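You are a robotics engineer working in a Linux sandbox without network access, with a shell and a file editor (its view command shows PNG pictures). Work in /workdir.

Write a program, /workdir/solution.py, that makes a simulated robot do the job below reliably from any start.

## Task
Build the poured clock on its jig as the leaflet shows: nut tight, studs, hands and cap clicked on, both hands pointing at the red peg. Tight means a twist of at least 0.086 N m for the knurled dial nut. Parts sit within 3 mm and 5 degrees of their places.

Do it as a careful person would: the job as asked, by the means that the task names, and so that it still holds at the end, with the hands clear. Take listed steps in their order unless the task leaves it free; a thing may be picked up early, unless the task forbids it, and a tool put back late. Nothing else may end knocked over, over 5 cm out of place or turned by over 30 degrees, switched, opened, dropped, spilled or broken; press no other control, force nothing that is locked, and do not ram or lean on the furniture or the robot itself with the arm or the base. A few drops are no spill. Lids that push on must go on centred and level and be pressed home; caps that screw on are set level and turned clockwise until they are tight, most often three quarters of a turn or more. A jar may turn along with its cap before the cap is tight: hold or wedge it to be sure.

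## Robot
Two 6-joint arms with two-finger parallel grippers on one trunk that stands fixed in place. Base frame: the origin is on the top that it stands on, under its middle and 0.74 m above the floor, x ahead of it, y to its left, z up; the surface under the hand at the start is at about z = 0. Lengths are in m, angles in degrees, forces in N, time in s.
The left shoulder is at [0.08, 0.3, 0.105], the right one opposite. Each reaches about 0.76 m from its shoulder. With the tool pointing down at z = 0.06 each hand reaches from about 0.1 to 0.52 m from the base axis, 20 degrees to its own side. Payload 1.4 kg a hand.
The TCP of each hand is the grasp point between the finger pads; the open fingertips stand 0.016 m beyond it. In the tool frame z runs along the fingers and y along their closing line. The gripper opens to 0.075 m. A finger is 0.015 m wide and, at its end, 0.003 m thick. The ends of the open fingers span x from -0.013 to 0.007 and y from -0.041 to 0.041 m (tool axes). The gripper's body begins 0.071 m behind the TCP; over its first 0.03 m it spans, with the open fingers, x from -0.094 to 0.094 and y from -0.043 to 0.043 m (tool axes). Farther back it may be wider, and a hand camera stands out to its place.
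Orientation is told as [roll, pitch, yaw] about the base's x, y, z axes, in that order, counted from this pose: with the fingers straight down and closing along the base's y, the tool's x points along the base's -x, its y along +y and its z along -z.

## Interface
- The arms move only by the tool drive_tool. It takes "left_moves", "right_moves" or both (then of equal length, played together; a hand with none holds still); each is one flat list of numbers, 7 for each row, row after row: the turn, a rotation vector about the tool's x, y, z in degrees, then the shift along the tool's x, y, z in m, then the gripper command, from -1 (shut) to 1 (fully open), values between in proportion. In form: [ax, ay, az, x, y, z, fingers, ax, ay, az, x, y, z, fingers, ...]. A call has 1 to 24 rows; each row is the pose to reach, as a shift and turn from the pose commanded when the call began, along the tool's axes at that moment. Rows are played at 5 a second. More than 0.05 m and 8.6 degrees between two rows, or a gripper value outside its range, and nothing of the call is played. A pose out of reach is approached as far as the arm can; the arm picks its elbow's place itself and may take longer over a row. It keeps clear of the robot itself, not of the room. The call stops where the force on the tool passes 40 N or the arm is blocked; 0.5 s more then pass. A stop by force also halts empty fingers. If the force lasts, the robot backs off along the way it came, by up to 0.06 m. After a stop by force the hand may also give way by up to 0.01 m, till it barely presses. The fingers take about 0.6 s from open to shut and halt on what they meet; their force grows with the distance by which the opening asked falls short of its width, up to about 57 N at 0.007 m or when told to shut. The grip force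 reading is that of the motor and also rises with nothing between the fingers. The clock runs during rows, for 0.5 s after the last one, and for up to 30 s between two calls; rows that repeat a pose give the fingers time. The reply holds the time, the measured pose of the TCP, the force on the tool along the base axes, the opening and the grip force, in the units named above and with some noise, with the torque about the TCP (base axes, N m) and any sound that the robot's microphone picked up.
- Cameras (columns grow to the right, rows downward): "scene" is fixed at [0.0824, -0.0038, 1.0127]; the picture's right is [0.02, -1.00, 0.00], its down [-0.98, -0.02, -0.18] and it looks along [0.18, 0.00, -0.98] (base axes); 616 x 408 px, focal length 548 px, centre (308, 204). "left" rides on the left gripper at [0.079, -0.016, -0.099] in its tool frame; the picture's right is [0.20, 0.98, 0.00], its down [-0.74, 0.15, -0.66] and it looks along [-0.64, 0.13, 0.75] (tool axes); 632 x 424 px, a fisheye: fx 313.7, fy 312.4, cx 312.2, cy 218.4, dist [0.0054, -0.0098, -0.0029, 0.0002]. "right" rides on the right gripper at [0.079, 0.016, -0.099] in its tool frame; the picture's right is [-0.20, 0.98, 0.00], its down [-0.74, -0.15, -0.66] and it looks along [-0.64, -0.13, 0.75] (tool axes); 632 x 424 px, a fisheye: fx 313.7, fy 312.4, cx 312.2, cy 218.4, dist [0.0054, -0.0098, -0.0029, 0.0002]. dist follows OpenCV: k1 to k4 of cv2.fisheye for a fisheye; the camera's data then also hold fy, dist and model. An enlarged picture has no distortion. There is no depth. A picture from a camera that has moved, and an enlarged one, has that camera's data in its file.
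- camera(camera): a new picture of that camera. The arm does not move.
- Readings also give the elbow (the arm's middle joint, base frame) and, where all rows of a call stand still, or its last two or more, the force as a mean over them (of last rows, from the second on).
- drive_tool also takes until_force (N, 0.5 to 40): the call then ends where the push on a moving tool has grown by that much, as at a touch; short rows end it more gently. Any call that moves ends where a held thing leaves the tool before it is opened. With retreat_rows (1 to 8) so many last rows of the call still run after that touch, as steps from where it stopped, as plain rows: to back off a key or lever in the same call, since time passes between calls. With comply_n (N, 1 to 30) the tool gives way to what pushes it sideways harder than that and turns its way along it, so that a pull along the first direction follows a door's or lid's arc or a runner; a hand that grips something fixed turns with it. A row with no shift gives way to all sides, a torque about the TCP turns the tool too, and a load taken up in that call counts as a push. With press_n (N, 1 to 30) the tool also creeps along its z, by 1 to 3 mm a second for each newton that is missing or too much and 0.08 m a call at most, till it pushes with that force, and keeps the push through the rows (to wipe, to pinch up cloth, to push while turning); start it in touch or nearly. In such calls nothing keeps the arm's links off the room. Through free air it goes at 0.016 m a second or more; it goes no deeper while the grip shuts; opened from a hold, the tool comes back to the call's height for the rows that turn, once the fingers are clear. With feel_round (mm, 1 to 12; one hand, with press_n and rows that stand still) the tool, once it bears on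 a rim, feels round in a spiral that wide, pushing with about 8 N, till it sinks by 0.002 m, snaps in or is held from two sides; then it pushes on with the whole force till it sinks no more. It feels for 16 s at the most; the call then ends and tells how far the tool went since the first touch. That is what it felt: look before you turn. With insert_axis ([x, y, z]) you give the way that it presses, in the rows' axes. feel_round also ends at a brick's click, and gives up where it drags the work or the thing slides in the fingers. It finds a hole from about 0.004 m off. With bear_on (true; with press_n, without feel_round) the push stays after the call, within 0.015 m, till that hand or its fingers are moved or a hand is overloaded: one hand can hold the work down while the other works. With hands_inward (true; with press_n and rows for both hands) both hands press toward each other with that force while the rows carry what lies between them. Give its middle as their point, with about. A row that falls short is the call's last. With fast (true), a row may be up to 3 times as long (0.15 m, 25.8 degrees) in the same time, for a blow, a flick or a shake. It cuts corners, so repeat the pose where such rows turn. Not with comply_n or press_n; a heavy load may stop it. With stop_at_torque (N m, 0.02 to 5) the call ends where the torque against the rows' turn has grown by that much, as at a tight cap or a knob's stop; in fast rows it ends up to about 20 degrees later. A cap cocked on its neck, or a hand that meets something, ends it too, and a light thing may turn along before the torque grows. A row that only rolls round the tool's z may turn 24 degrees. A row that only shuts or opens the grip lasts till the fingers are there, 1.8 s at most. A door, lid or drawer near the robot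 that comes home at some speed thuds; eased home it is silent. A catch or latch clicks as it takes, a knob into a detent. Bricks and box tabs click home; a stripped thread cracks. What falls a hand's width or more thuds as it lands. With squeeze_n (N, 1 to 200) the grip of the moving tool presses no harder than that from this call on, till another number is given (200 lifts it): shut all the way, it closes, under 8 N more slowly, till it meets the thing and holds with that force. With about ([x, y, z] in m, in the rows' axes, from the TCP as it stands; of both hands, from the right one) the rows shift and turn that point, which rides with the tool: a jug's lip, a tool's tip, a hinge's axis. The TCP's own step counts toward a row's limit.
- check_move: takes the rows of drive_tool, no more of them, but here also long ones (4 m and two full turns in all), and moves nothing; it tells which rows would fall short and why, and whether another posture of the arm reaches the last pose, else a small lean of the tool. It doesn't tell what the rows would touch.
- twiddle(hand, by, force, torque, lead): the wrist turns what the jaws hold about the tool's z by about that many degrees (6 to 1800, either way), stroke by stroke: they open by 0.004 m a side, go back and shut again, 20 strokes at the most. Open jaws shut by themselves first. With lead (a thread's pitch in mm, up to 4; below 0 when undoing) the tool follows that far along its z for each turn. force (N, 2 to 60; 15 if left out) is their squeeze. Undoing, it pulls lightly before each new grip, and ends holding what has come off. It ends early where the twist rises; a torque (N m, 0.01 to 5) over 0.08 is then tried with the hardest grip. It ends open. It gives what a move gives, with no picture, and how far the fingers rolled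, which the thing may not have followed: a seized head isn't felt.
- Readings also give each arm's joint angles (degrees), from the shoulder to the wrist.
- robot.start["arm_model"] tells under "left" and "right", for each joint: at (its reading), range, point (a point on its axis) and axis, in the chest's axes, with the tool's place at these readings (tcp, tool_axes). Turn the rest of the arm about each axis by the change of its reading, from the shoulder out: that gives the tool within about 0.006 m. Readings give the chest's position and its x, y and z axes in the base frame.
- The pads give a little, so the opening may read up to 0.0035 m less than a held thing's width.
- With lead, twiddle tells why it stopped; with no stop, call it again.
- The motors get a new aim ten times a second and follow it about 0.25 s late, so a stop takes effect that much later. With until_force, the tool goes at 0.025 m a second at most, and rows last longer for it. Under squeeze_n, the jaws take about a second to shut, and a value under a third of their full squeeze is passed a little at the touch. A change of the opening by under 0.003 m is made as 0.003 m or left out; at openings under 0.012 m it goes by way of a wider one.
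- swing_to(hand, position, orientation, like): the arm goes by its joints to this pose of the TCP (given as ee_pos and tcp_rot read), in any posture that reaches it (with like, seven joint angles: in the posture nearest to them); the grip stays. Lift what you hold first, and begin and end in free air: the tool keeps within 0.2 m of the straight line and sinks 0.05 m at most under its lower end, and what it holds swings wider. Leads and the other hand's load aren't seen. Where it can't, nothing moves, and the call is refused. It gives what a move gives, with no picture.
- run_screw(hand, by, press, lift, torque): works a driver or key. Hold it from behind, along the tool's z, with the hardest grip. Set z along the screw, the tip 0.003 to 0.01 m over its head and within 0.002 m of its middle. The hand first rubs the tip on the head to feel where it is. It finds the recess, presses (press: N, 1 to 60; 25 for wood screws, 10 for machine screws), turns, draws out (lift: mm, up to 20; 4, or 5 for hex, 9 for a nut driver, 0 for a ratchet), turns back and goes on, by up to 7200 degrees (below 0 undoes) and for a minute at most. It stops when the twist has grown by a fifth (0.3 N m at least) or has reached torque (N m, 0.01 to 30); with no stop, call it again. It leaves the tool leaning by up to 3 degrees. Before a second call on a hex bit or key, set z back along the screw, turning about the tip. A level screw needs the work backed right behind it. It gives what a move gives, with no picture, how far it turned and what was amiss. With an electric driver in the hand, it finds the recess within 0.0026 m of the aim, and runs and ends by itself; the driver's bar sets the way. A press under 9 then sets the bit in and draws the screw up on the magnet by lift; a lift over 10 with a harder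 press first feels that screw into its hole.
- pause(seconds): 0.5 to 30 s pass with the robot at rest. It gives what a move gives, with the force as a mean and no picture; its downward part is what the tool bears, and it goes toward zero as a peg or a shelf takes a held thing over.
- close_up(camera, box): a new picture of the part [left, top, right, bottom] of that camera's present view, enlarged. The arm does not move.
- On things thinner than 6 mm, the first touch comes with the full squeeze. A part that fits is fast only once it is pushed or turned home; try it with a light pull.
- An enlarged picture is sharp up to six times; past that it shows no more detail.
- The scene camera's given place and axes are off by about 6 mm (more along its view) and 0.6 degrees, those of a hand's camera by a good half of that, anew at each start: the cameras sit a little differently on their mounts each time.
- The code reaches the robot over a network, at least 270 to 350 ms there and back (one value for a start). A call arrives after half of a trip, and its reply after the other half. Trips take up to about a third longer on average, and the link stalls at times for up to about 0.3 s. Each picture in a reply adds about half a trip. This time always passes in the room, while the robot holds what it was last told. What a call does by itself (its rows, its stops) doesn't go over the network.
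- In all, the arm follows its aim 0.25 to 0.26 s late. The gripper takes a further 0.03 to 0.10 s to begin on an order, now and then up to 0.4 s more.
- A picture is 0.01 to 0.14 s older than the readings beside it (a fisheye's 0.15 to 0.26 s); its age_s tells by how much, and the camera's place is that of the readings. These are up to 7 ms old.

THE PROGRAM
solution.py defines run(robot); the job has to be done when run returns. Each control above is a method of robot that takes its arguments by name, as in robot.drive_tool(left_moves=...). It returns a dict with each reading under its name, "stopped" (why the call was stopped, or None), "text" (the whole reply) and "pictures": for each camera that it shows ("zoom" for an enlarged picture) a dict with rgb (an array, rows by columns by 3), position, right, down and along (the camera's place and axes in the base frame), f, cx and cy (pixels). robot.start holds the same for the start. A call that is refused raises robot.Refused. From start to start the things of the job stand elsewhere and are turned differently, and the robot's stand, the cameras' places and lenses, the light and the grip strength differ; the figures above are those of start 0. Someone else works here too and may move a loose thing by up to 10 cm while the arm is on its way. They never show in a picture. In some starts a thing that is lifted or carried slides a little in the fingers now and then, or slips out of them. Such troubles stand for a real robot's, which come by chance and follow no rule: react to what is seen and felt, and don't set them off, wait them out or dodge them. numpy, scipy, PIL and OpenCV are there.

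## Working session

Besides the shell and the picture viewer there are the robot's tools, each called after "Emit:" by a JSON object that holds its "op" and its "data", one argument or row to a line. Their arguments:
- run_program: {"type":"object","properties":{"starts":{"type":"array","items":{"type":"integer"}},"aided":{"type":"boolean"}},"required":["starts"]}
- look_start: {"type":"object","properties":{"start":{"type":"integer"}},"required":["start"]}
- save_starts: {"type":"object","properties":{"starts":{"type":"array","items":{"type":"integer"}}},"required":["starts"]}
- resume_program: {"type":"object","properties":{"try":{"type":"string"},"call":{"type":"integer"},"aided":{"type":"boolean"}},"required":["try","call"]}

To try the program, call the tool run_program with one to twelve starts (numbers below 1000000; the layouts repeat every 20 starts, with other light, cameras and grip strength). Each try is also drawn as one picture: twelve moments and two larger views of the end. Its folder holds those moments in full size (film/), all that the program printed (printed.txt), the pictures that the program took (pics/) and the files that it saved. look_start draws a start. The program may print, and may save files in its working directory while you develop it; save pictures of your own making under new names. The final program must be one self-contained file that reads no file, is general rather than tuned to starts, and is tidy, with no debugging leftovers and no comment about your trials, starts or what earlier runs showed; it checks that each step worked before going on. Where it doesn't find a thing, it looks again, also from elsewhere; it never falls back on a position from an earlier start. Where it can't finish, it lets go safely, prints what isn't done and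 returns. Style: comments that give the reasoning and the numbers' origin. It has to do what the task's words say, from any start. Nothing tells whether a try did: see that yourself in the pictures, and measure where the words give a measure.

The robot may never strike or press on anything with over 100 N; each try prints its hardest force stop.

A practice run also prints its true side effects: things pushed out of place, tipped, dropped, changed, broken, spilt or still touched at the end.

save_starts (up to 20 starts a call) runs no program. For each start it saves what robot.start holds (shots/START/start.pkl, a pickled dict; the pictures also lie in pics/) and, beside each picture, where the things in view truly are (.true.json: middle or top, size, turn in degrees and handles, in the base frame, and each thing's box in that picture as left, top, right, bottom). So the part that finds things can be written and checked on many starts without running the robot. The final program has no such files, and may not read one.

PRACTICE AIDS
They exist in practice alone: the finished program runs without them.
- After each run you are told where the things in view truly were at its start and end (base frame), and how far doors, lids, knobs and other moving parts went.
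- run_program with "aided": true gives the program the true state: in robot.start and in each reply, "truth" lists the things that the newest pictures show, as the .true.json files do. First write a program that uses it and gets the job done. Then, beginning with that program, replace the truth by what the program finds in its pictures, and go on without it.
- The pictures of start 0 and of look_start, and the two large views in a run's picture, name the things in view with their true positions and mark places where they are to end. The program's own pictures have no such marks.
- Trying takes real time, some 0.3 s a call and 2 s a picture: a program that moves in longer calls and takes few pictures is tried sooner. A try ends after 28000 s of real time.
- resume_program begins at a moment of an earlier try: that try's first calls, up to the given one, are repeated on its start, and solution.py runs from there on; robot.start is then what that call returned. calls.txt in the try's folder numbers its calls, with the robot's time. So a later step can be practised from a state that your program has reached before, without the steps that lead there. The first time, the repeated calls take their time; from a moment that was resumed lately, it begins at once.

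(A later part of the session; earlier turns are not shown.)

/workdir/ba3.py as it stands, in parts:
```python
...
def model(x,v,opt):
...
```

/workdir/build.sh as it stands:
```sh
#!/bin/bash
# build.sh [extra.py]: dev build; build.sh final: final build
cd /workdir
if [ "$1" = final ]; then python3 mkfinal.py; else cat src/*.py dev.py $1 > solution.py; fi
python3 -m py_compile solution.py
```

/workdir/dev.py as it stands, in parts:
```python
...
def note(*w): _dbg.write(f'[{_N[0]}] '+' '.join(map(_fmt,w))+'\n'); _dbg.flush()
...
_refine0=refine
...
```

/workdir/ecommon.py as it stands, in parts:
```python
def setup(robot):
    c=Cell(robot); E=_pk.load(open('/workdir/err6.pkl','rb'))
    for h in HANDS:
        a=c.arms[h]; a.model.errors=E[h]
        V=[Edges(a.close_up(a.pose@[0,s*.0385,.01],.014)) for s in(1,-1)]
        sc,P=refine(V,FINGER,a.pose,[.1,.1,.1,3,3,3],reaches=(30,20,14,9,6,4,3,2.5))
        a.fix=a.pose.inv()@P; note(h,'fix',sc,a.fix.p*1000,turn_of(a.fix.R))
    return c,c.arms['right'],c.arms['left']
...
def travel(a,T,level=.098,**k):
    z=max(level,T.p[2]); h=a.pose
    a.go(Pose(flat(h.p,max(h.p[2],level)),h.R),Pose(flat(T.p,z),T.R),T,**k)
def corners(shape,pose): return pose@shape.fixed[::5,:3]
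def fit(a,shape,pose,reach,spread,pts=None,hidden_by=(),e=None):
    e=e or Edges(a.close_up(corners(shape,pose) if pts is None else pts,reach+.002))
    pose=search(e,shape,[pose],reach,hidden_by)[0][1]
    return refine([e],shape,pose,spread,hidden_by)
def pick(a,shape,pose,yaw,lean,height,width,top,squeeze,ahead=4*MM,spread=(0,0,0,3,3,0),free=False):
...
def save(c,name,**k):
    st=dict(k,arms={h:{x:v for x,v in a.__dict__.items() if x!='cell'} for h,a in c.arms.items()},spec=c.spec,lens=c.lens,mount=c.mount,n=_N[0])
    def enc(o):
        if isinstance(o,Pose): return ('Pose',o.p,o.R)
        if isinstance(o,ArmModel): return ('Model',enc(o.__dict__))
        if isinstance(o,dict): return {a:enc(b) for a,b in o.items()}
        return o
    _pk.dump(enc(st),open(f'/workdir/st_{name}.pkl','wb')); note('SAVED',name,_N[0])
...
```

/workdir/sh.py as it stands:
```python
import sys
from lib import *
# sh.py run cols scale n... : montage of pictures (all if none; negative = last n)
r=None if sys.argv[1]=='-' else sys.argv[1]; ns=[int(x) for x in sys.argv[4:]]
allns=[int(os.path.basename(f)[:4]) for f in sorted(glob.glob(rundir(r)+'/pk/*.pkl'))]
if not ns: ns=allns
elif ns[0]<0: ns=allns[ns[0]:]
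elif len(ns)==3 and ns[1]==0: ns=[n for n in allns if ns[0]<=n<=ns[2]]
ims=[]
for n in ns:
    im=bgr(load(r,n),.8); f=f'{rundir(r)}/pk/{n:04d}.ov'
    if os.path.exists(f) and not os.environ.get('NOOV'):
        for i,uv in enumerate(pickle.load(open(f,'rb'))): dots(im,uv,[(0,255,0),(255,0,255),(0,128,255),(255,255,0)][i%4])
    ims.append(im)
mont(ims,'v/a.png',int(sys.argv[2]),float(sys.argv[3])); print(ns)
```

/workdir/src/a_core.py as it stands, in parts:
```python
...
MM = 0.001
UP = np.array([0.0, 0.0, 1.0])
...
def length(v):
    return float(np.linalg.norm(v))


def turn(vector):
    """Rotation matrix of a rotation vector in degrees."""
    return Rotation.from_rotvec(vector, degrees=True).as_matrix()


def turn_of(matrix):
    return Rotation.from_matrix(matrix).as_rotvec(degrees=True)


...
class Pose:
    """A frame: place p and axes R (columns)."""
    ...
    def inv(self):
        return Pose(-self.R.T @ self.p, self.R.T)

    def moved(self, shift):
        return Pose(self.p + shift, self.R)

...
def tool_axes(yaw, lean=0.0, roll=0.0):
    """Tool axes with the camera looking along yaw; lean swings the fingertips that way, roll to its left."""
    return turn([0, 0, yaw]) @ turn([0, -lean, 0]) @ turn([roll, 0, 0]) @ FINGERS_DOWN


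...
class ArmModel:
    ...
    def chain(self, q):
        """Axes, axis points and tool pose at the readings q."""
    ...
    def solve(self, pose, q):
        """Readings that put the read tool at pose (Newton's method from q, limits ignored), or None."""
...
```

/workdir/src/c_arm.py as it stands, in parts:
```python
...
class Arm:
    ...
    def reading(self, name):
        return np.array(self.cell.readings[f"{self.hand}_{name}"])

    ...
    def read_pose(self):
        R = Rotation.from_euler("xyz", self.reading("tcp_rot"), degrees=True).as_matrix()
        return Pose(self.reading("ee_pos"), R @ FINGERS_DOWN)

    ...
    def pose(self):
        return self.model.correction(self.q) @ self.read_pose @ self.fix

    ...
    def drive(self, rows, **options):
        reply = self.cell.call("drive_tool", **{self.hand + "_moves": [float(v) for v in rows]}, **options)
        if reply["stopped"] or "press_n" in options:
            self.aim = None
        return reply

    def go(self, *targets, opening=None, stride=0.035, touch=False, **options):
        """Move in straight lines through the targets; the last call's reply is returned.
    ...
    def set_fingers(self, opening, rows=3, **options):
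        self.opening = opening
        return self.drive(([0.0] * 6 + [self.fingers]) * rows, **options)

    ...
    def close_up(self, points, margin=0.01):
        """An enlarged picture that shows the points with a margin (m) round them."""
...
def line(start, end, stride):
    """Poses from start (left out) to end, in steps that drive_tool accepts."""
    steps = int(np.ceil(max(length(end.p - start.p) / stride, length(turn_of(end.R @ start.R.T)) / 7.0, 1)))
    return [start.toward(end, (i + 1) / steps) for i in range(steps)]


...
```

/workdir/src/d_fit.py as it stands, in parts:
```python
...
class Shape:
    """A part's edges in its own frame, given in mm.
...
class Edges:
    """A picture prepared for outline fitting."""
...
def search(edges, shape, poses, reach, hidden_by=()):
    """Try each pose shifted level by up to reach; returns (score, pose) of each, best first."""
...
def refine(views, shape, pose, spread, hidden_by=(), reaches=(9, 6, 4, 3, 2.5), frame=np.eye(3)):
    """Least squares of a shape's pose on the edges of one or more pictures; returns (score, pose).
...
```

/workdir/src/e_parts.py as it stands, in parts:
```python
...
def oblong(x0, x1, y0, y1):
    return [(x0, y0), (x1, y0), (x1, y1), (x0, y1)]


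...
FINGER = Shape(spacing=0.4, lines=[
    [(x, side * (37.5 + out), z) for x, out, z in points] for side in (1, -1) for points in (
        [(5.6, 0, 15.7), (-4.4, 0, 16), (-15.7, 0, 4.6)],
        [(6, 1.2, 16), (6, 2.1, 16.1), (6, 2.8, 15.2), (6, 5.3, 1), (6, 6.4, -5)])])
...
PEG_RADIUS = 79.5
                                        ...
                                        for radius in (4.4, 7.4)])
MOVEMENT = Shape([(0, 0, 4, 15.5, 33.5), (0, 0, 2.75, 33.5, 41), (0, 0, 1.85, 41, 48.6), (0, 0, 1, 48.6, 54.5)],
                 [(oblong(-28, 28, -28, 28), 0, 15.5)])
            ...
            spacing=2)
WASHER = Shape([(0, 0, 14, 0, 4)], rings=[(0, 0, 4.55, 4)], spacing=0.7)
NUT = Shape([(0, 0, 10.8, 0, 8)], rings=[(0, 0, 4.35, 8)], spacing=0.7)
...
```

View /workdir/v/a.png

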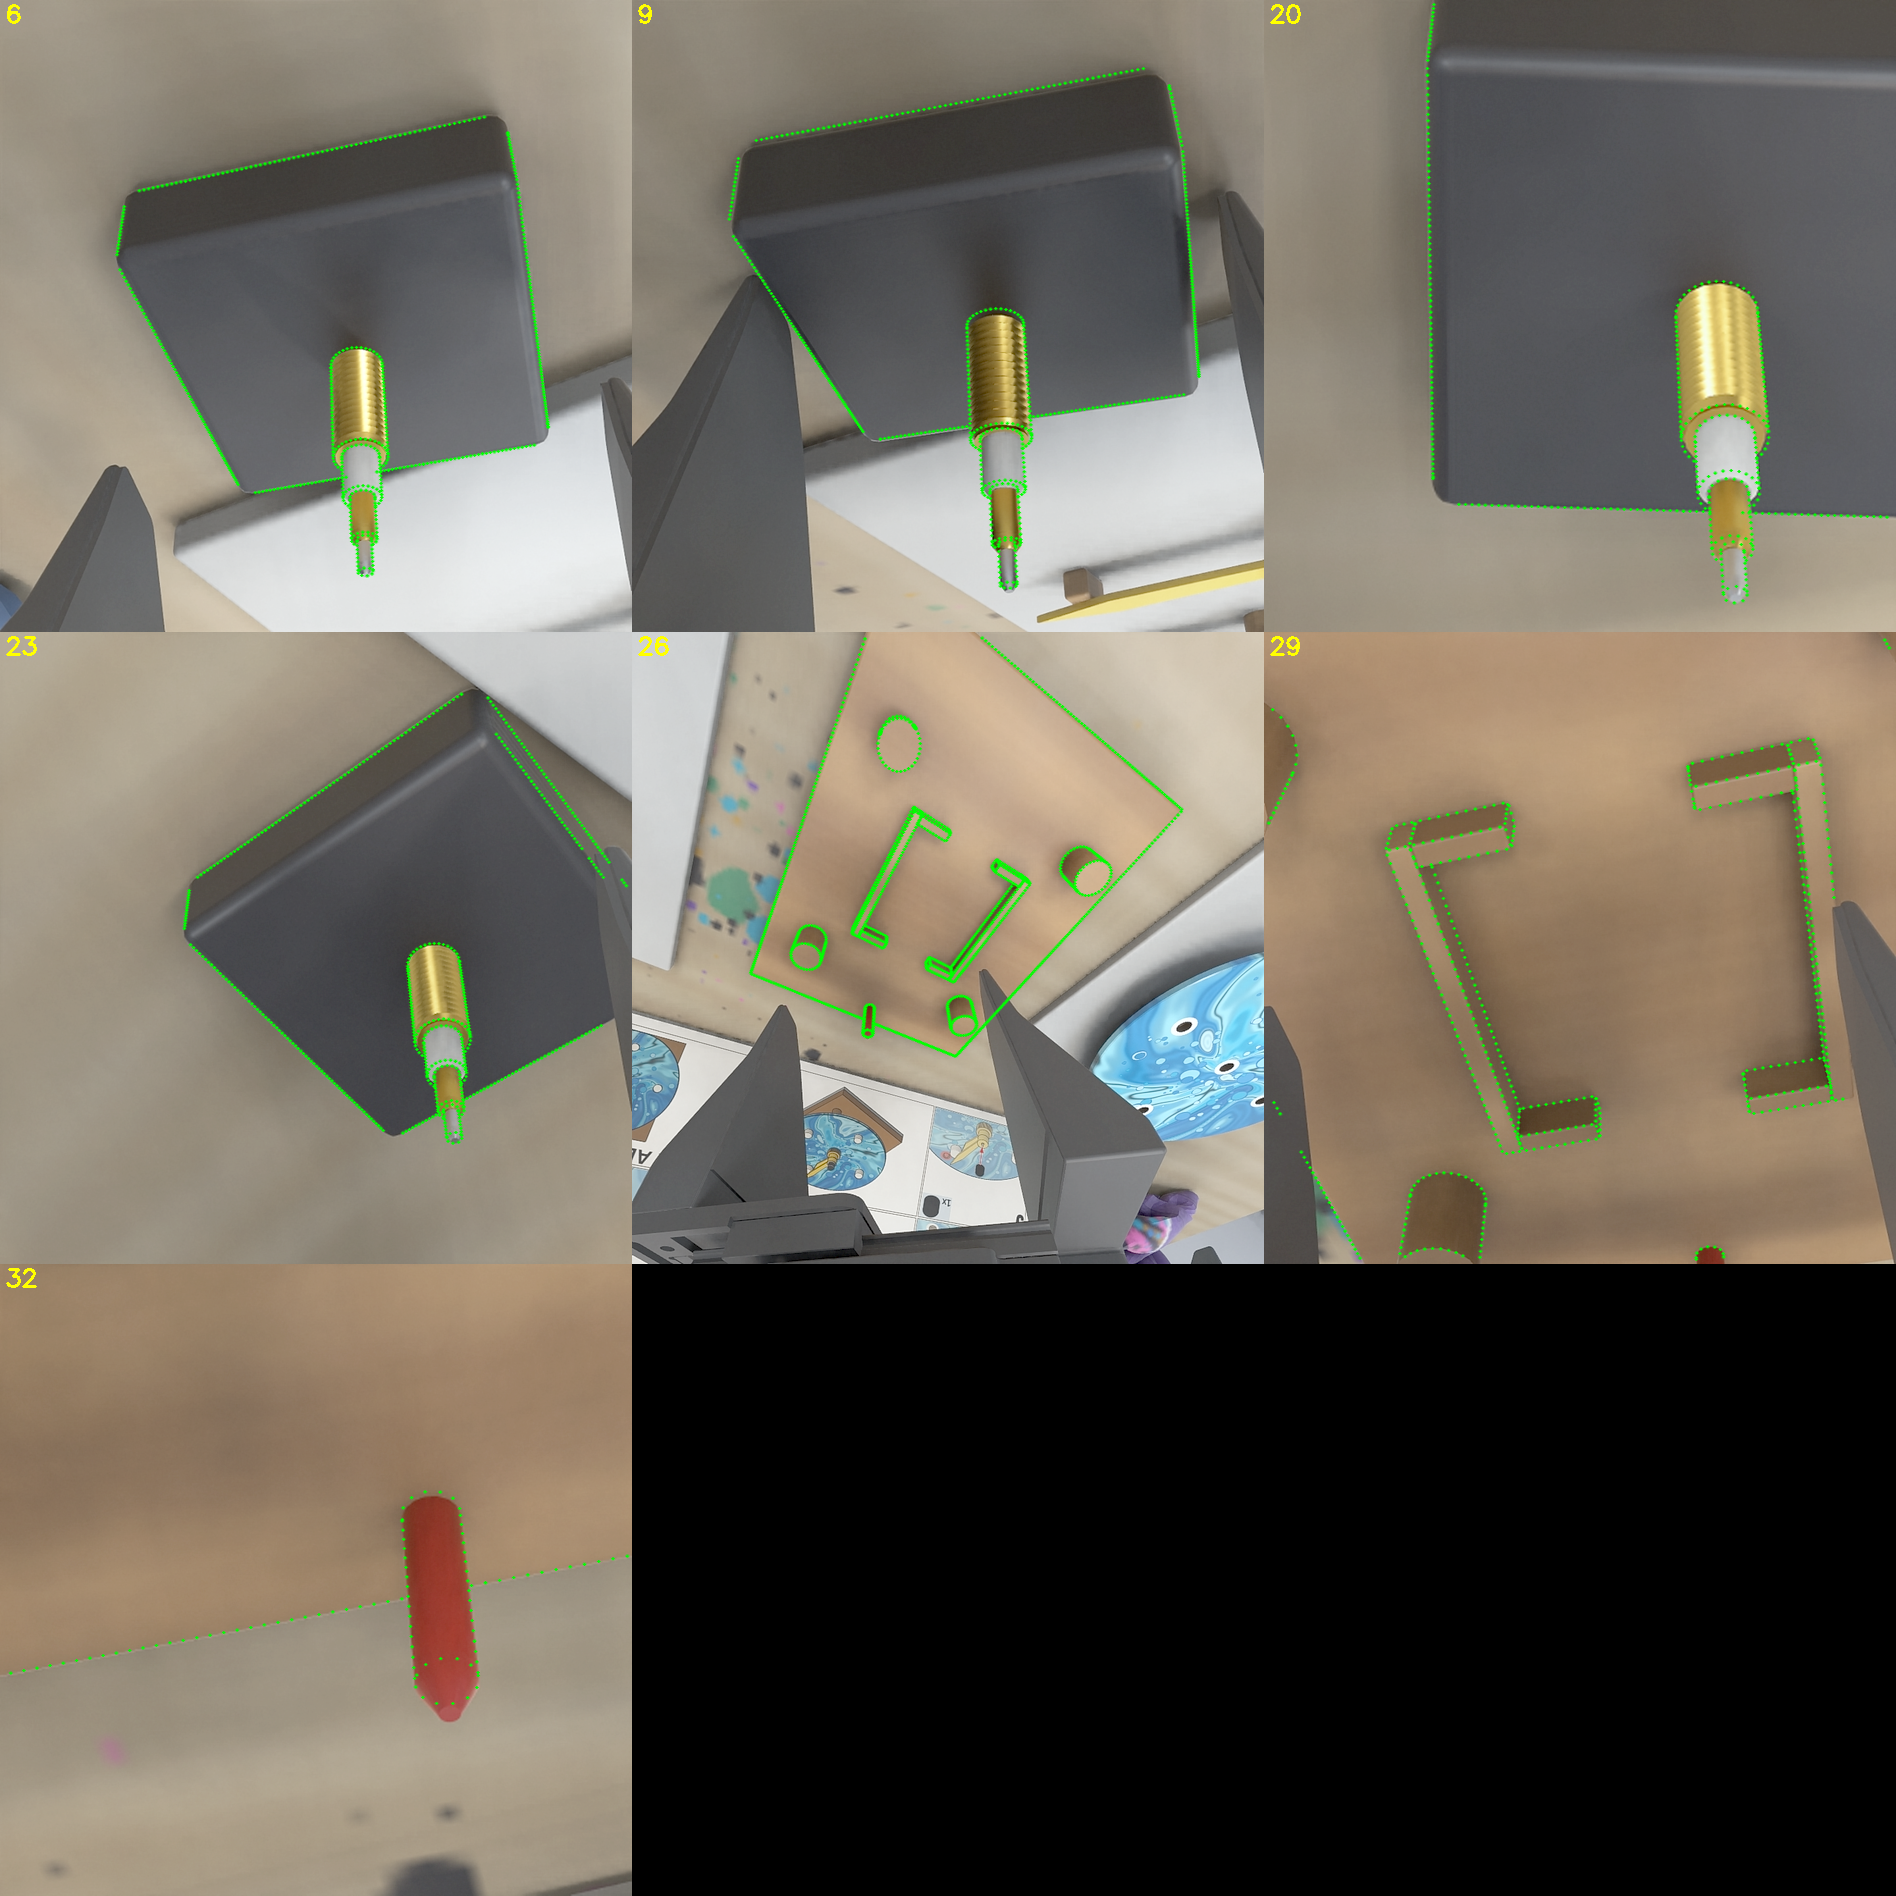

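```bash
cd /workdir && python3 - <<'EOF'
s=open('src/e_parts.py').read()
a=s.index('MOVEMENT = '); b=s.index('WASHER = ')
s=s[:a]+'''SHAFT_STEPS = [(0, 0, 4, 16, 34), (0, 0, 2.75, 34, 41.5), (0, 0, 1.8, 41.5, 48.8), (0, 0, 1, 48.8, 54.2)]
MOVEMENT = Shape(SHAFT_STEPS, cushion=(28, 16, 2.5), spacing=0.8)
JIG = Shape([(x, y, 7.8, 16, 36) for x in (50.2, -50.2) for y in (50.2, -50.2)] + [(PEG_RADIUS, 0, 3, 16, 41)],
            [(oblong(-90, 90, -75, 75), 0, 16)]
            + [(oblong(-33, 33, *sorted((29.1 * s, 33 * s))), 16, 24) for s in (1, -1)]
            + [(oblong(*sorted((29.1 * t, 33 * t)), *sorted((14 * s, 29.1 * s))), 16, 24) for s in (1, -1) for t in (1, -1)],
            spacing=2)
'''+s[b:]
open('src/e_parts.py','w').write(s)
EOF
cat >> ecommon.py <<'EOF'
def line_up(a,shape,held,target,where,seat,height,pts,tries=5,within=.35*MM,spread=(0,0,0,1.5,1.5,.3),hspread=(1,1,.5,.5,.5,.2),also=()):
    for i in range(tries):
        e=Edges(a.close_up(np.vstack([corners(shape,a.pose@held),where@np.array(pts)*MM if 0 else where@(np.array(pts)*MM)]),.004))
        sc,P=refine([e],shape,a.pose@held,hspread,[(target,where),*also]); held=a.pose.inv()@P
        hid=[(shape,P),*also]
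        where=search(e,target,[where],.002,hid)[0][1]; sc,where=refine([e],target,where,spread,hid)
        T=seat(where)@held.inv(); miss=(T.p-a.pose.p)[:2]; note('lineup',miss*1000,(a.pose.p-T.p)[2]*1000,turn_of(T.R@a.pose.R.T))
        if length(miss)<within: break
        a.go(T.moved(UP*height))
    return held,where,T
def lower(a,T,steps,past=.002):
    for h in steps:
        a.go(T.moved(UP*h),stride=.002,touch=True); note('at',h*1000,(a.pose.p-T.p)*1000,a.reading('wrist_force'))
        if a.pose.p[2]-T.p[2]>h+.003: return False
    a.go(T.moved(-UP*past),stride=.002,touch=True); note('end',(a.pose.p-T.p)*1000,a.reading('wrist_force')); return True
def release(a,w,up):
    a.go(a.pose,touch=True); a.set_fingers(w,4); a.go(a.pose.moved(UP*up),stride=.01)
EOF
cat > e6.py <<'EOF'
exec(open('/workdir/ecommon.py').read())
def run(robot):
    c,R,L=setup(robot)
    jig=Pose([.313,-.0023,0])
    held=pick(R,MOVEMENT,Pose([.370,-.418,0],turn([0,0,-15])),75,15,.004,.056,.02,30,spread=(0,0,3,3,3,.7))
    seat=lambda j:j@Pose([0,0,.016])
    travel(R,(seat(jig)@held.inv()).moved(UP*.012))
    held,jig,T=line_up(R,MOVEMENT,held,JIG,jig,seat,.012,[(50,50,20),(-50,-50,20),(50,-50,20),(-50,50,20)],spread=(0,0,1,2,2,.5))
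    lower(R,T,[.005]); R.close_up(jig.p+UP*.03,.05)
    release(R,.066,.04)
    sc,mov=fit(R,MOVEMENT,seat(jig),.002,(0,0,1,2,2,1),hidden_by=[(JIG,jig)])
    held=pick(R,WASHER,Pose([.307,-.253,.016]),20,15,.0,.028,.004,10)
    seat=lambda m:Pose(m@[0,0,.016],turn([0,0,30]))
    travel(R,(seat(mov)@held.inv()).moved(UP*.043))
    held,mov,T=line_up(R,WASHER,held,MOVEMENT,mov,seat,.043,[(0,0,14),(0,0,55)],tries=2,within=.001)
    R.go(T.moved(UP*.028),stride=.004); R.go(T.moved(UP*.021),stride=.003)
    held,mov,T=line_up(R,WASHER,held,MOVEMENT,mov,seat,.021,[(0,0,14),(0,0,55)])
    lower(R,T,[.015,.005],.001); R.close_up(mov@[0,0,.02],.02)
    release(R,.038,.045); R.close_up(mov@[0,0,.02],.03)
    travel(R,Pose([.22,-.42,.11],tool_axes(-30,15)))
    save(c,'washer',mov=mov,jig=jig)
EOF
./build.sh e6.py
cat > lg.sh <<'EOF'
#!/bin/bash
d=$(ls -d /workdir/runs/* | tail -1); [ -n "$1" ] && d=$(ls -d /workdir/runs/$1* | tail -1)
grep -v FINGER $d/dbg.txt | cut -c1-200; grep -E "squeeze|press_n|twiddle|stopped=[^N]|\['" $d/calls.log | grep -v close_up | sed -E 's/last=\[[^]]*\]//; s/wall=[0-9.]+//' | cut -c1-600
EOF
chmod +x lg.sh
```

```text
(no output)
```

Emit:
{"op": "run_program", "data": {
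  "starts": [6]
}}

```text
start 6: the program ran to its end; ended at 75 s after 55 calls; force stops 0; side effects: none; picture: runs/012_start6/film.png
truly, at the start (base frame, m): clock jig middle [0.312, -0.003, 0.023], turned -90.0 degrees; clock movement middle [0.369, -0.418, 0.027], turned -15.0 degrees; rubber washer middle [0.307, -0.253, 0.018], turned -90.0 degrees; poured clock face middle [0.308, 0.227, 0.034], turned -99.0 degrees; knurled dial nut middle [0.252, -0.338, 0.013], turned -90.0 degrees; hour stud middle [0.247, -0.158, 0.02], turned -90.0 degrees; hour stud middle [0.247, -0.2, 0.02], turned -90.0 degrees; hour stud middle [0.247, -0.242, 0.02], turned -90.0 degrees; hour stud middle [0.247, -0.284, 0.02], turned -90.0 degrees; short hour hand middle [0.391, -0.253, 0.02], turned -90.0 degrees; long minute hand middle [0.377, -0.308, 0.02], turned -90.0 degrees; centre cap middle [0.291, -0.302, 0.014], turned 52.0 degrees; clock parts board middle [0.327, -0.253, 0.011], turned -90.0 degrees; clock face board middle [0.308, 0.227, 0.016], turned -99.0 degrees; purple t-shirt middle [0.568, 0.397, 0.035], its own corners (two of the hem, then the upper outer ends) [[0.649, 0.392, 0.002], [0.573, 0.374, 0.001], [0.552, 0.495, 0.001], [0.629, 0.324, 0.003]], the middle of its top edge [0.476, 0.45, 0.002], 17% lying open; pair of blue shorts middle [0.583, -0.434, 0.034], its own corners (two of the hem, then the upper outer ends) [[0.629, -0.444, 0.001], [0.62, -0.315, 0.001], [0.516, -0.316, 0.006], [0.49, -0.464, 0.002]], the middle of its top edge [0.563, -0.358, 0.001], 18% lying open
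truly, at the end (base frame, m): clock jig middle [0.312, -0.003, 0.023], turned -90.0 degrees; clock movement middle [0.313, -0.003, 0.045], turned 0.0 degrees; rubber washer middle [0.314, -0.002, 0.036], turned -61.0 degrees; poured clock face middle [0.308, 0.227, 0.034], turned -99.0 degrees; knurled dial nut middle [0.252, -0.338, 0.013], turned -90.0 degrees; hour stud middle [0.247, -0.2, 0.02], turned -90.0 degrees; hour stud middle [0.247, -0.242, 0.02], turned -90.0 degrees; hour stud middle [0.247, -0.284, 0.02], turned -90.0 degrees; short hour hand middle [0.391, -0.253, 0.02], turned -90.0 degrees; long minute hand middle [0.377, -0.308, 0.02], turned -90.0 degrees; centre cap middle [0.291, -0.302, 0.014], turned 52.0 degrees; clock face board middle [0.308, 0.227, 0.016], turned -99.0 degrees; purple t-shirt middle [0.568, 0.397, 0.035], its own corners (two of the hem, then the upper outer ends) [[0.649, 0.392, 0.002], [0.573, 0.374, 0.001], [0.552, 0.495, 0.001], [0.629, 0.324, 0.003]], the middle of its top edge [0.476, 0.45, 0.002], 17% lying open; clock parts board middle [0.327, -0.253, 0.011], turned -90.0 degrees; clock leaflet middle [0.566, 0.002, 0.133], turned -85.0 degrees; pair of blue shorts middle [0.583, -0.434, 0.034], its own corners (two of the hem, then the upper outer ends) [[0.629, -0.444, 0.001], [0.62, -0.315, 0.001], [0.516, -0.316, 0.006], [0.49, -0.464, 0.002]], the middle of its top edge [0.563, -0.358, 0.001], 18% lying open
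```

```bash
cd /workdir && ./lg.sh; python3 sh.py - 5 0.6 12 0 999
```

```text
[2] right fix 0.90 [-0.8   1.09  0.21] [ 0.08 -0.01 -0.06]
[4] left fix 0.93 [ 0.51  0.57 -1.33] [-0.06 -0.    0.05]
[6]   fit MOVEMENT [6] 0.71 [ 370.64 -416.84   -0.11] [  0.     0.   -15.28] d [ 0.3   0.53 -0.11]
[8] miss [-0.2   0.57 -0.58]
[9]   fit MOVEMENT [9] 0.65 [ 370.86 -416.43    0.06] [  0.     0.   -14.76] d [-0.01 -0.02  0.17]
[11]   fit MOVEMENT [11] 0.62 [ 371.7  -416.62   -0.32] [  0.     0.   -14.75] d [ 0.24  0.44 -0.39]
[11] held [ 3.72 -1.42 19.74]
[13]   fit MOVEMENT [13] 0.65 [ 371.96 -416.53    9.54] [ -0.5    0.4  -14.98] d [ 0.28  0.06 -0.12]
[13] held [ 3.62 -1.67 19.89]
[15]   fit MOVEMENT [15] 0.68 [312.99  -1.63  29.48] [ 1.31  0.13 -0.14] d [ 0.39 -0.02 -0.16]
[15]   fit JIG [15] 0.79 [312.92  -2.12   1.07] [0.   0.   0.03] d [-0.41 -1.15  1.07]
[15] lineup [-0.11 -0.03] 12.38 [-1.31 -0.13  0.17]
[16] at 5.00 [ 0.14 -0.4   5.87] [ 0.5 -0.2  1.7]
[17] end [-0.02 -0.4   0.25] [2.9 1.7 6.3]
[22]   fit MOVEMENT [22] 0.72 [313.78  -1.48  17.27] [ 0.    0.   -0.32] d [-0.16 -0.14  0.2 ]
[24]   fit WASHER [24] 0.98 [ 308.05 -252.19   16.  ] [0. 0. 0.] d [-0.19  0.04  0.  ]
[26] miss [-0.39 -0.25 -0.33]
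[27]   fit WASHER [27] 0.97 [ 308.17 -252.83   16.  ] [0. 0. 0.] d [0.07 0.04 0.  ]
[29]   fit WASHER [29] 0.77 [ 308.43 -252.41   16.  ] [0. 0. 0.] d [-0.14  0.09  0.  ]
[29] held [ 1.74  0.08 16.18]
[31]   fit WASHER [31] 0.93 [ 308.72 -252.77   27.27] [-1.93 -1.04 -0.  ] d [ 0.25 -0.46  0.36]
[31] held [ 1.57 -0.44 15.85]
[33]   fit WASHER [33] 0.85 [315.1   -2.83  78.26] [-0.38 -0.04 29.73] d [ 0.44 -0.6   0.09]
[33]   fit MOVEMENT [33] 0.81 [313.22  -2.04  17.31] [ 0.    0.   -0.32] d [ 0.01 -0.15  0.04]
[33] lineup [-1.83  0.68] 44.95 [0.35 0.13 0.27]
[35]   fit WASHER [35] 0.87 [313.03  -3.6   74.35] [-0.27 -0.08 30.03] d [-0.19  0.01  0.08]
[35]   fit MOVEMENT [35] 0.74 [313.34  -0.77  17.25] [ 0.    0.   -0.32] d [ 0.12  0.09 -0.06]
[35] lineup [0.35 2.76] 41.10 [ 0.24  0.14 -0.03]
[39]   fit WASHER [39] 0.80 [313.02  -1.03  54.65] [-0.1   0.24 29.93] d [ 0.2  -0.31  0.07]
[39]   fit MOVEMENT [39] 0.70 [313.74  -1.85  17.2 ] [ 0.    0.   -0.32] d [ 0.17  0.31 -0.05]
[39] lineup [ 0.66 -0.87] 21.47 [ 0.16 -0.21  0.07]
[41]   fit WASHER [41] 0.81 [312.67  -2.37  52.76] [-0.21  0.35 29.93] d [-0.21 -0.12 -0.02]
[41]   fit MOVEMENT [41] 0.58 [314.82  -1.72  17.26] [ 0.    0.   -0.32] d [0.25 0.3  0.06]
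[41] lineup [2.08 0.57] 19.52 [ 0.29 -0.28  0.07]
[43]   fit WASHER [43] 0.81 [314.82  -1.15  54.14] [ 0.12 -0.11 29.83] d [0.51 0.26 0.21]
[43]   fit MOVEMENT [43] 0.62 [315.08  -1.98  17.28] [ 0.    0.   -0.32] d [0.16 0.24 0.02]
[43] lineup [ 0.29 -0.8 ] 20.85 [-0.15  0.07  0.17]
[45]   fit WASHER [45] 0.83 [314.73  -1.48  54.45] [ 0.09  0.05 29.73] d [-0.47 -0.42 -0.11]
[45]   fit MOVEMENT [45] 0.64 [315.18  -2.05  17.29] [ 0.    0.   -0.32] d [0.17 0.17 0.01]
[45] lineup [ 0.44 -0.56] 21.16 [-0.08 -0.07  0.27]
[47]   fit WASHER [47] 0.83 [315.23  -2.11  54.55] [ 0.1   0.01 29.73] d [-0.31  0.1   0.02]
[47]   fit MOVEMENT [47] 0.69 [314.85  -1.8   17.24] [ 0.    0.   -0.32] d [ 0.09 -0.02 -0.05]
[47] lineup [-0.39  0.32] 21.31 [-0.09 -0.04  0.27]
[49] at 15.00 [-0.99 -0.52 18.17] [1.3 2.2 5.9]
[55] SAVED washer 55
10 drive_tool {'squeeze_n': 30} r rows=7  -> p=[ 369.91 -417.71   19.7 ] z=[  3.96  14.28 -55.35] F=[ 2.  -1.2  2.7] T=[-0.01  0.01 -0.01] w=55.2 gf=31.5 t=13.4  stopped=None 
28 drive_tool {'squeeze_n': 10} r rows=7  -> p=[ 306.15 -253.33   32.08] z=[ 13.77   5.   -55.39] F=[-0.3  0.2  1.2] T=[0.01 0.04 0.  ] w=25.5 gf=13.6 t=41.5  stopped=None 
[13, 15, 18, 22, 24, 27, 29, 31, 33, 35, 39, 41, 43, 45, 47, 50, 54]
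```

View /workdir/v/a.png

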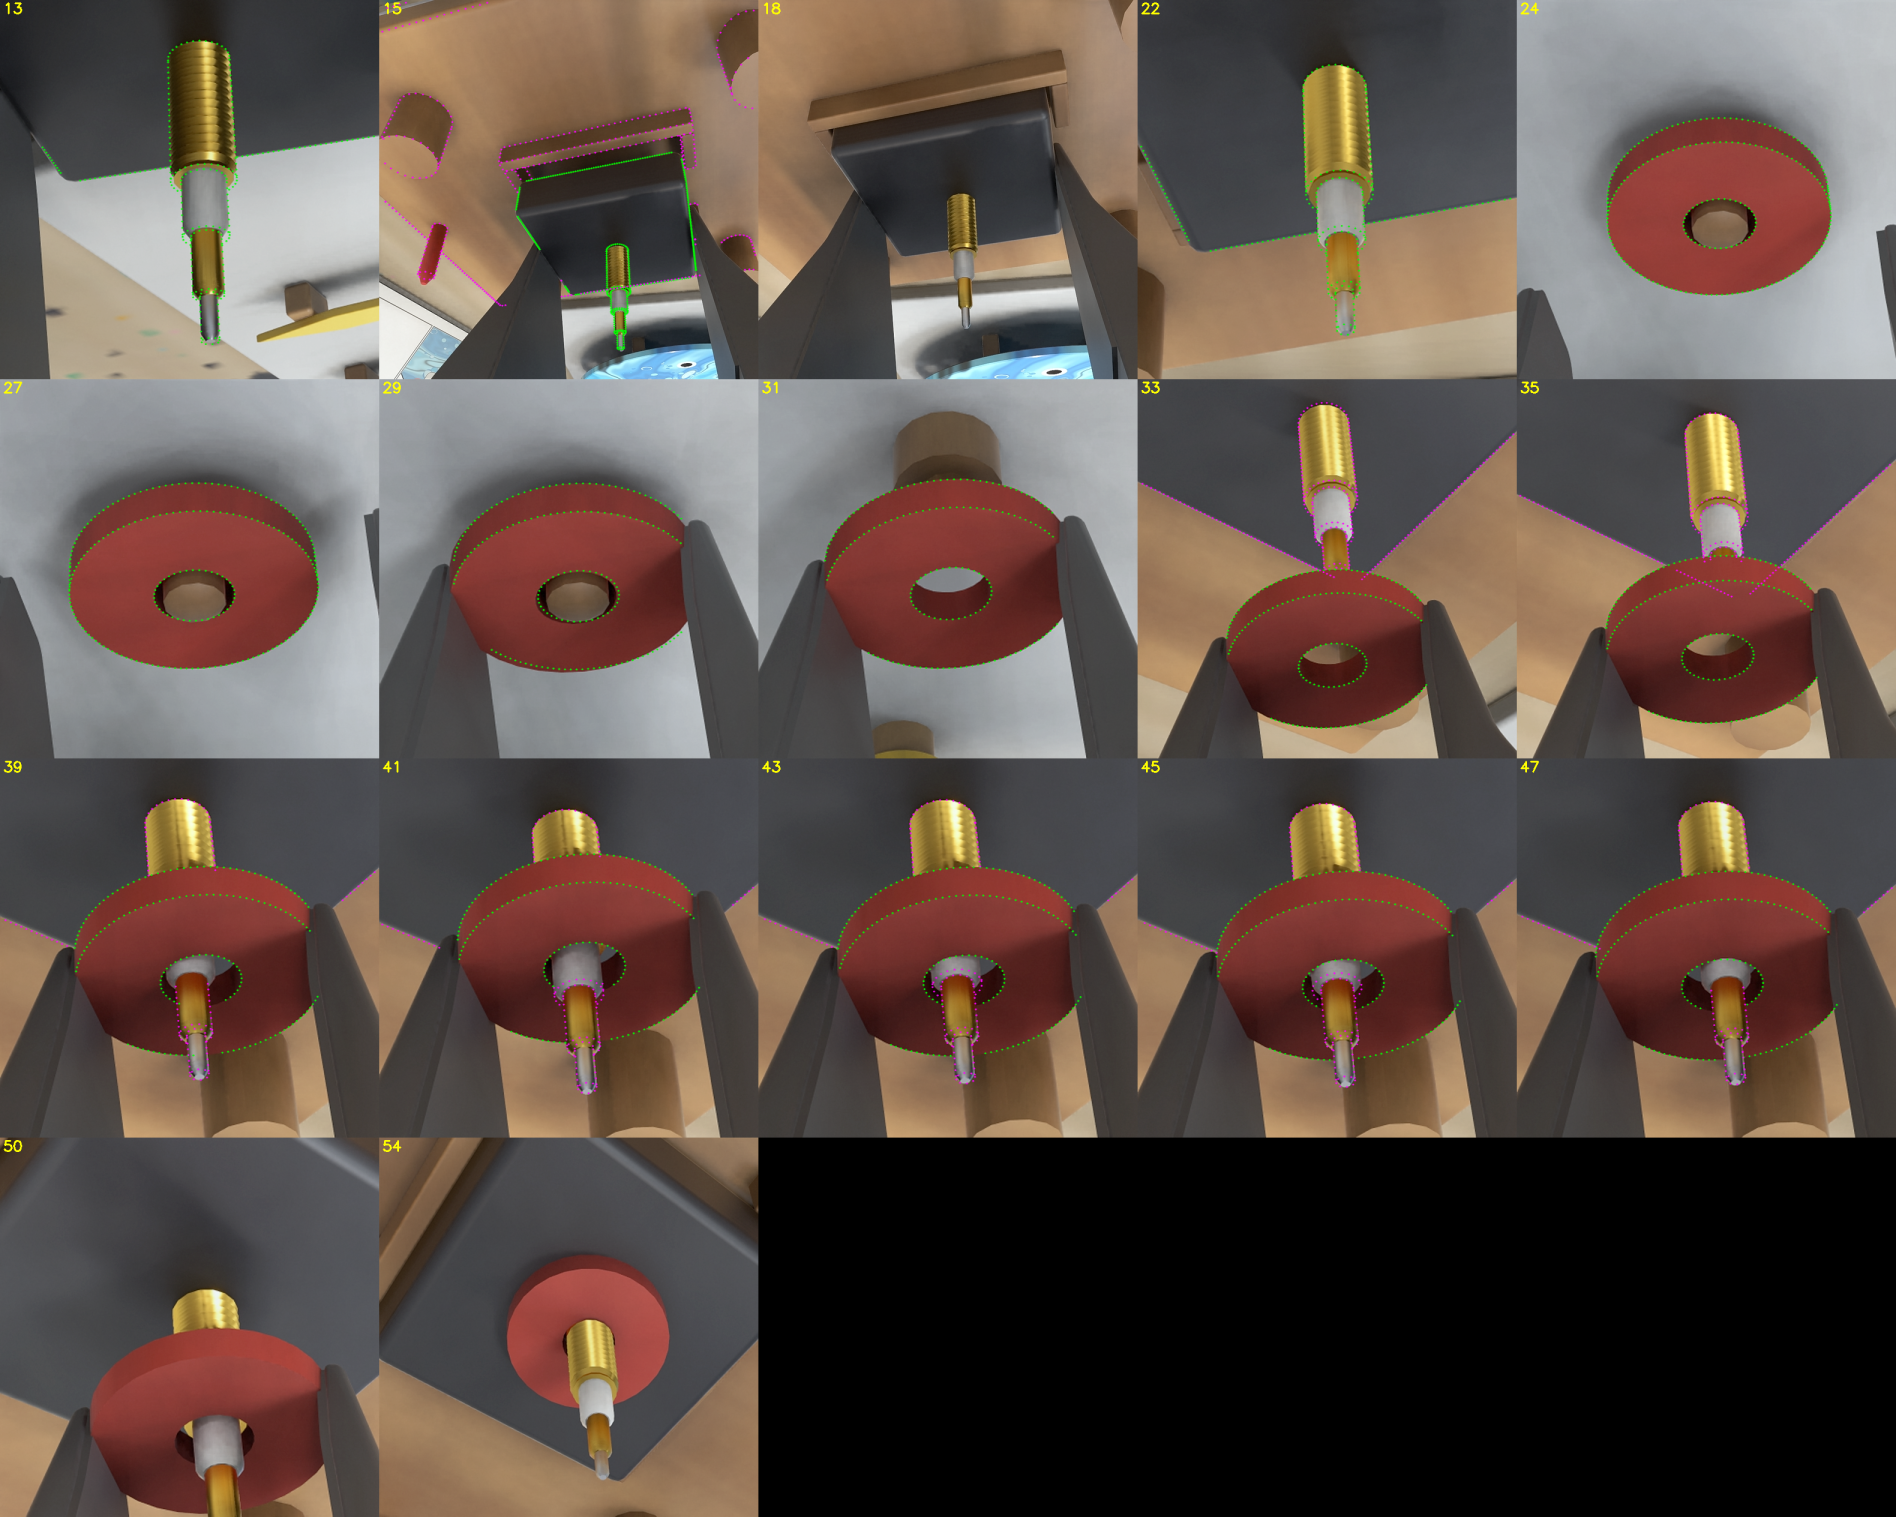

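```bash
cd /workdir
cat > e5.py <<'EOF'
exec(open('/workdir/ecommon.py').read())
def run(robot):
    c,a,L=setup(robot); rng=np.random.default_rng(0); D=[]; jig=Pose([.313,-.0023,0.002])
    base=Pose([.313,-.002,.08],tool_axes(40,15)); a.go(base); cmd=a.read_pose; base=cmd
    def to(T,amps=(),tag=''):
        nonlocal cmd
        P=line(cmd,T,.004); rows=[]; q=a.model.solve(T,a.q); T0=a.model.chain(q)[2]
        for A in amps: P.append(T@T0.inv()@a.model.chain(q+A*np.array([1,1,-1,1,1,1.3]))[2])
        for p in P+[T]*bool(len(amps)):
            s=cmd.inv()@p; rows+=[*turn_of(s.R),*s.p,0.]
        a.drive(rows); cmd=T
        e=Edges(a.close_up(jig.p+UP*.02,.05)); sc,P=_refine0([e],JIG,jig,(0,0,1,3,3,.0),reaches=(12,9,6,4,3,2.5))
        D.append((tag,(a.read_pose.p-T.p)*1000,(jig.p-P.p)*1000,a.model.solve(a.read_pose,a.q)-q))
    def osc(A,n,rep): return np.repeat(A*np.linspace(1,0,n,endpoint=False)*(-1)**np.arange(n),rep)
    for tag,amps in dict(none=(),a=osc(.4,8,2),b=osc(.5,16,1),c=osc(.6,8,1),d=osc(.3,5,2)).items():
        for i in range(10): to(base.moved(rng.normal(size=3)*.002),amps,tag)
        X=[np.array([d[k] for d in D if d[0]==tag]) for k in(1,2,3)]
        note(tag,'read',X[0].mean(0),X[0].std(0),'true',(X[0]+X[1]).mean(0),(X[0]+X[1]).std(0),'joints',X[2].std(0))
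EOF
./build.sh e5.py
```

```text
(no output)
```

Emit:
{"op": "run_program", "data": {
  "starts": [6]
}}

```text
start 6: the program ran to its end; ended at 212 s after 105 calls; force stops 0; side effects: none; picture: runs/013_start6/film.png
truly, at the start (base frame, m): clock jig middle [0.312, -0.003, 0.023], turned -90.0 degrees; clock movement middle [0.369, -0.418, 0.027], turned -15.0 degrees; rubber washer middle [0.307, -0.253, 0.018], turned -90.0 degrees; poured clock face middle [0.308, 0.227, 0.034], turned -99.0 degrees; knurled dial nut middle [0.252, -0.338, 0.013], turned -90.0 degrees; hour stud middle [0.247, -0.158, 0.02], turned -90.0 degrees; hour stud middle [0.247, -0.2, 0.02], turned -90.0 degrees; hour stud middle [0.247, -0.242, 0.02], turned -90.0 degrees; hour stud middle [0.247, -0.284, 0.02], turned -90.0 degrees; short hour hand middle [0.391, -0.253, 0.02], turned -90.0 degrees; long minute hand middle [0.377, -0.308, 0.02], turned -90.0 degrees; centre cap middle [0.291, -0.302, 0.014], turned 52.0 degrees; clock parts board middle [0.327, -0.253, 0.011], turned -90.0 degrees; clock face board middle [0.308, 0.227, 0.016], turned -99.0 degrees; purple t-shirt middle [0.568, 0.397, 0.035], its own corners (two of the hem, then the upper outer ends) [[0.649, 0.392, 0.002], [0.573, 0.374, 0.001], [0.552, 0.495, 0.001], [0.629, 0.324, 0.003]], the middle of its top edge [0.476, 0.45, 0.002], 17% lying open; pair of blue shorts middle [0.583, -0.434, 0.034], its own corners (two of the hem, then the upper outer ends) [[0.629, -0.444, 0.001], [0.62, -0.315, 0.001], [0.516, -0.316, 0.006], [0.49, -0.464, 0.002]], the middle of its top edge [0.563, -0.358, 0.001], 18% lying open
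truly, at the end (base frame, m): clock jig middle [0.312, -0.003, 0.023], turned -90.0 degrees; clock movement middle [0.369, -0.418, 0.027], turned -15.0 degrees; rubber washer middle [0.307, -0.253, 0.018], turned -90.0 degrees; poured clock face middle [0.308, 0.227, 0.034], turned -99.0 degrees; knurled dial nut middle [0.252, -0.338, 0.013], turned -90.0 degrees; hour stud middle [0.247, -0.158, 0.02], turned -90.0 degrees; hour stud middle [0.247, -0.2, 0.02], turned -90.0 degrees; hour stud middle [0.247, -0.242, 0.02], turned -90.0 degrees; hour stud middle [0.247, -0.284, 0.02], turned -90.0 degrees; short hour hand middle [0.391, -0.253, 0.02], turned -90.0 degrees; long minute hand middle [0.377, -0.308, 0.02], turned -90.0 degrees; centre cap middle [0.291, -0.302, 0.014], turned 52.0 degrees; clock face board middle [0.308, 0.227, 0.016], turned -99.0 degrees; purple t-shirt middle [0.568, 0.397, 0.035], its own corners (two of the hem, then the upper outer ends) [[0.649, 0.392, 0.002], [0.573, 0.374, 0.001], [0.552, 0.495, 0.001], [0.629, 0.324, 0.003]], the middle of its top edge [0.476, 0.45, 0.002], 17% lying open; clock leaflet middle [0.566, 0.002, 0.133], turned -85.0 degrees; clock parts board middle [0.327, -0.253, 0.011], turned -90.0 degrees
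```

```bash
cd /workdir && ./lg.sh; tail -3 runs/013*/calls.log | cut -c1-250
```

```text
[2] right fix 0.90 [-0.81  1.09  0.22] [ 0.08 -0.01 -0.05]
[4] left fix 0.93 [ 0.52  0.57 -1.33] [-0.07 -0.    0.05]
[25] none read [ 1.83  1.29 -1.06] [0.55 0.72 0.71] true [ 1.77  1.4  -1.06] [1.   1.08 0.71] joints [0.07 0.2  0.2  0.2  0.06 0.16]
[45] a read [ 1.99  1.1  -1.33] [0.22 0.47 0.42] true [ 2.2   0.86 -1.33] [0.33 0.53 0.42] joints [0.07 0.11 0.18 0.18 0.12 0.13]
[65] b read [ 1.79  1.46 -1.19] [0.26 0.39 0.31] true [ 2.12  1.25 -1.19] [0.35 0.29 0.31] joints [0.06 0.05 0.08 0.07 0.08 0.08]
[85] c read [ 1.85  1.35 -1.2 ] [0.34 0.5  0.37] true [ 2.03  1.22 -1.2 ] [0.45 0.53 0.37] joints [0.06 0.06 0.12 0.1  0.09 0.1 ]
[105] d read [ 1.75  1.37 -1.4 ] [0.33 0.25 0.39] true [ 1.7   1.34 -1.4 ] [0.35 0.23 0.39] joints [0.03 0.11 0.17 0.17 0.09 0.1 ]
103 close_up {'camera': 'right', 'box': [206, 41, 388, 222]} t=None wall=0.8 stopped=None 
104 drive_tool {} r rows=13 last=[ 0.    0.    0.   -0.04  0.02 -6.09  0.  ] -> p=[312.67  -2.87  82.69] z=[ 11.59   9.72 -55.27] F=[-2.5 -3.2 -0.9] T=[-0.02 -0.03  0.  ] w=38.0 gf=0.0 t=211.6 wall=1.0 stopped=None 
105 close_up {'camera': 'right', 'box': [208, 36, 385, 213]} t=None wall=0.8 stopped=None 
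```

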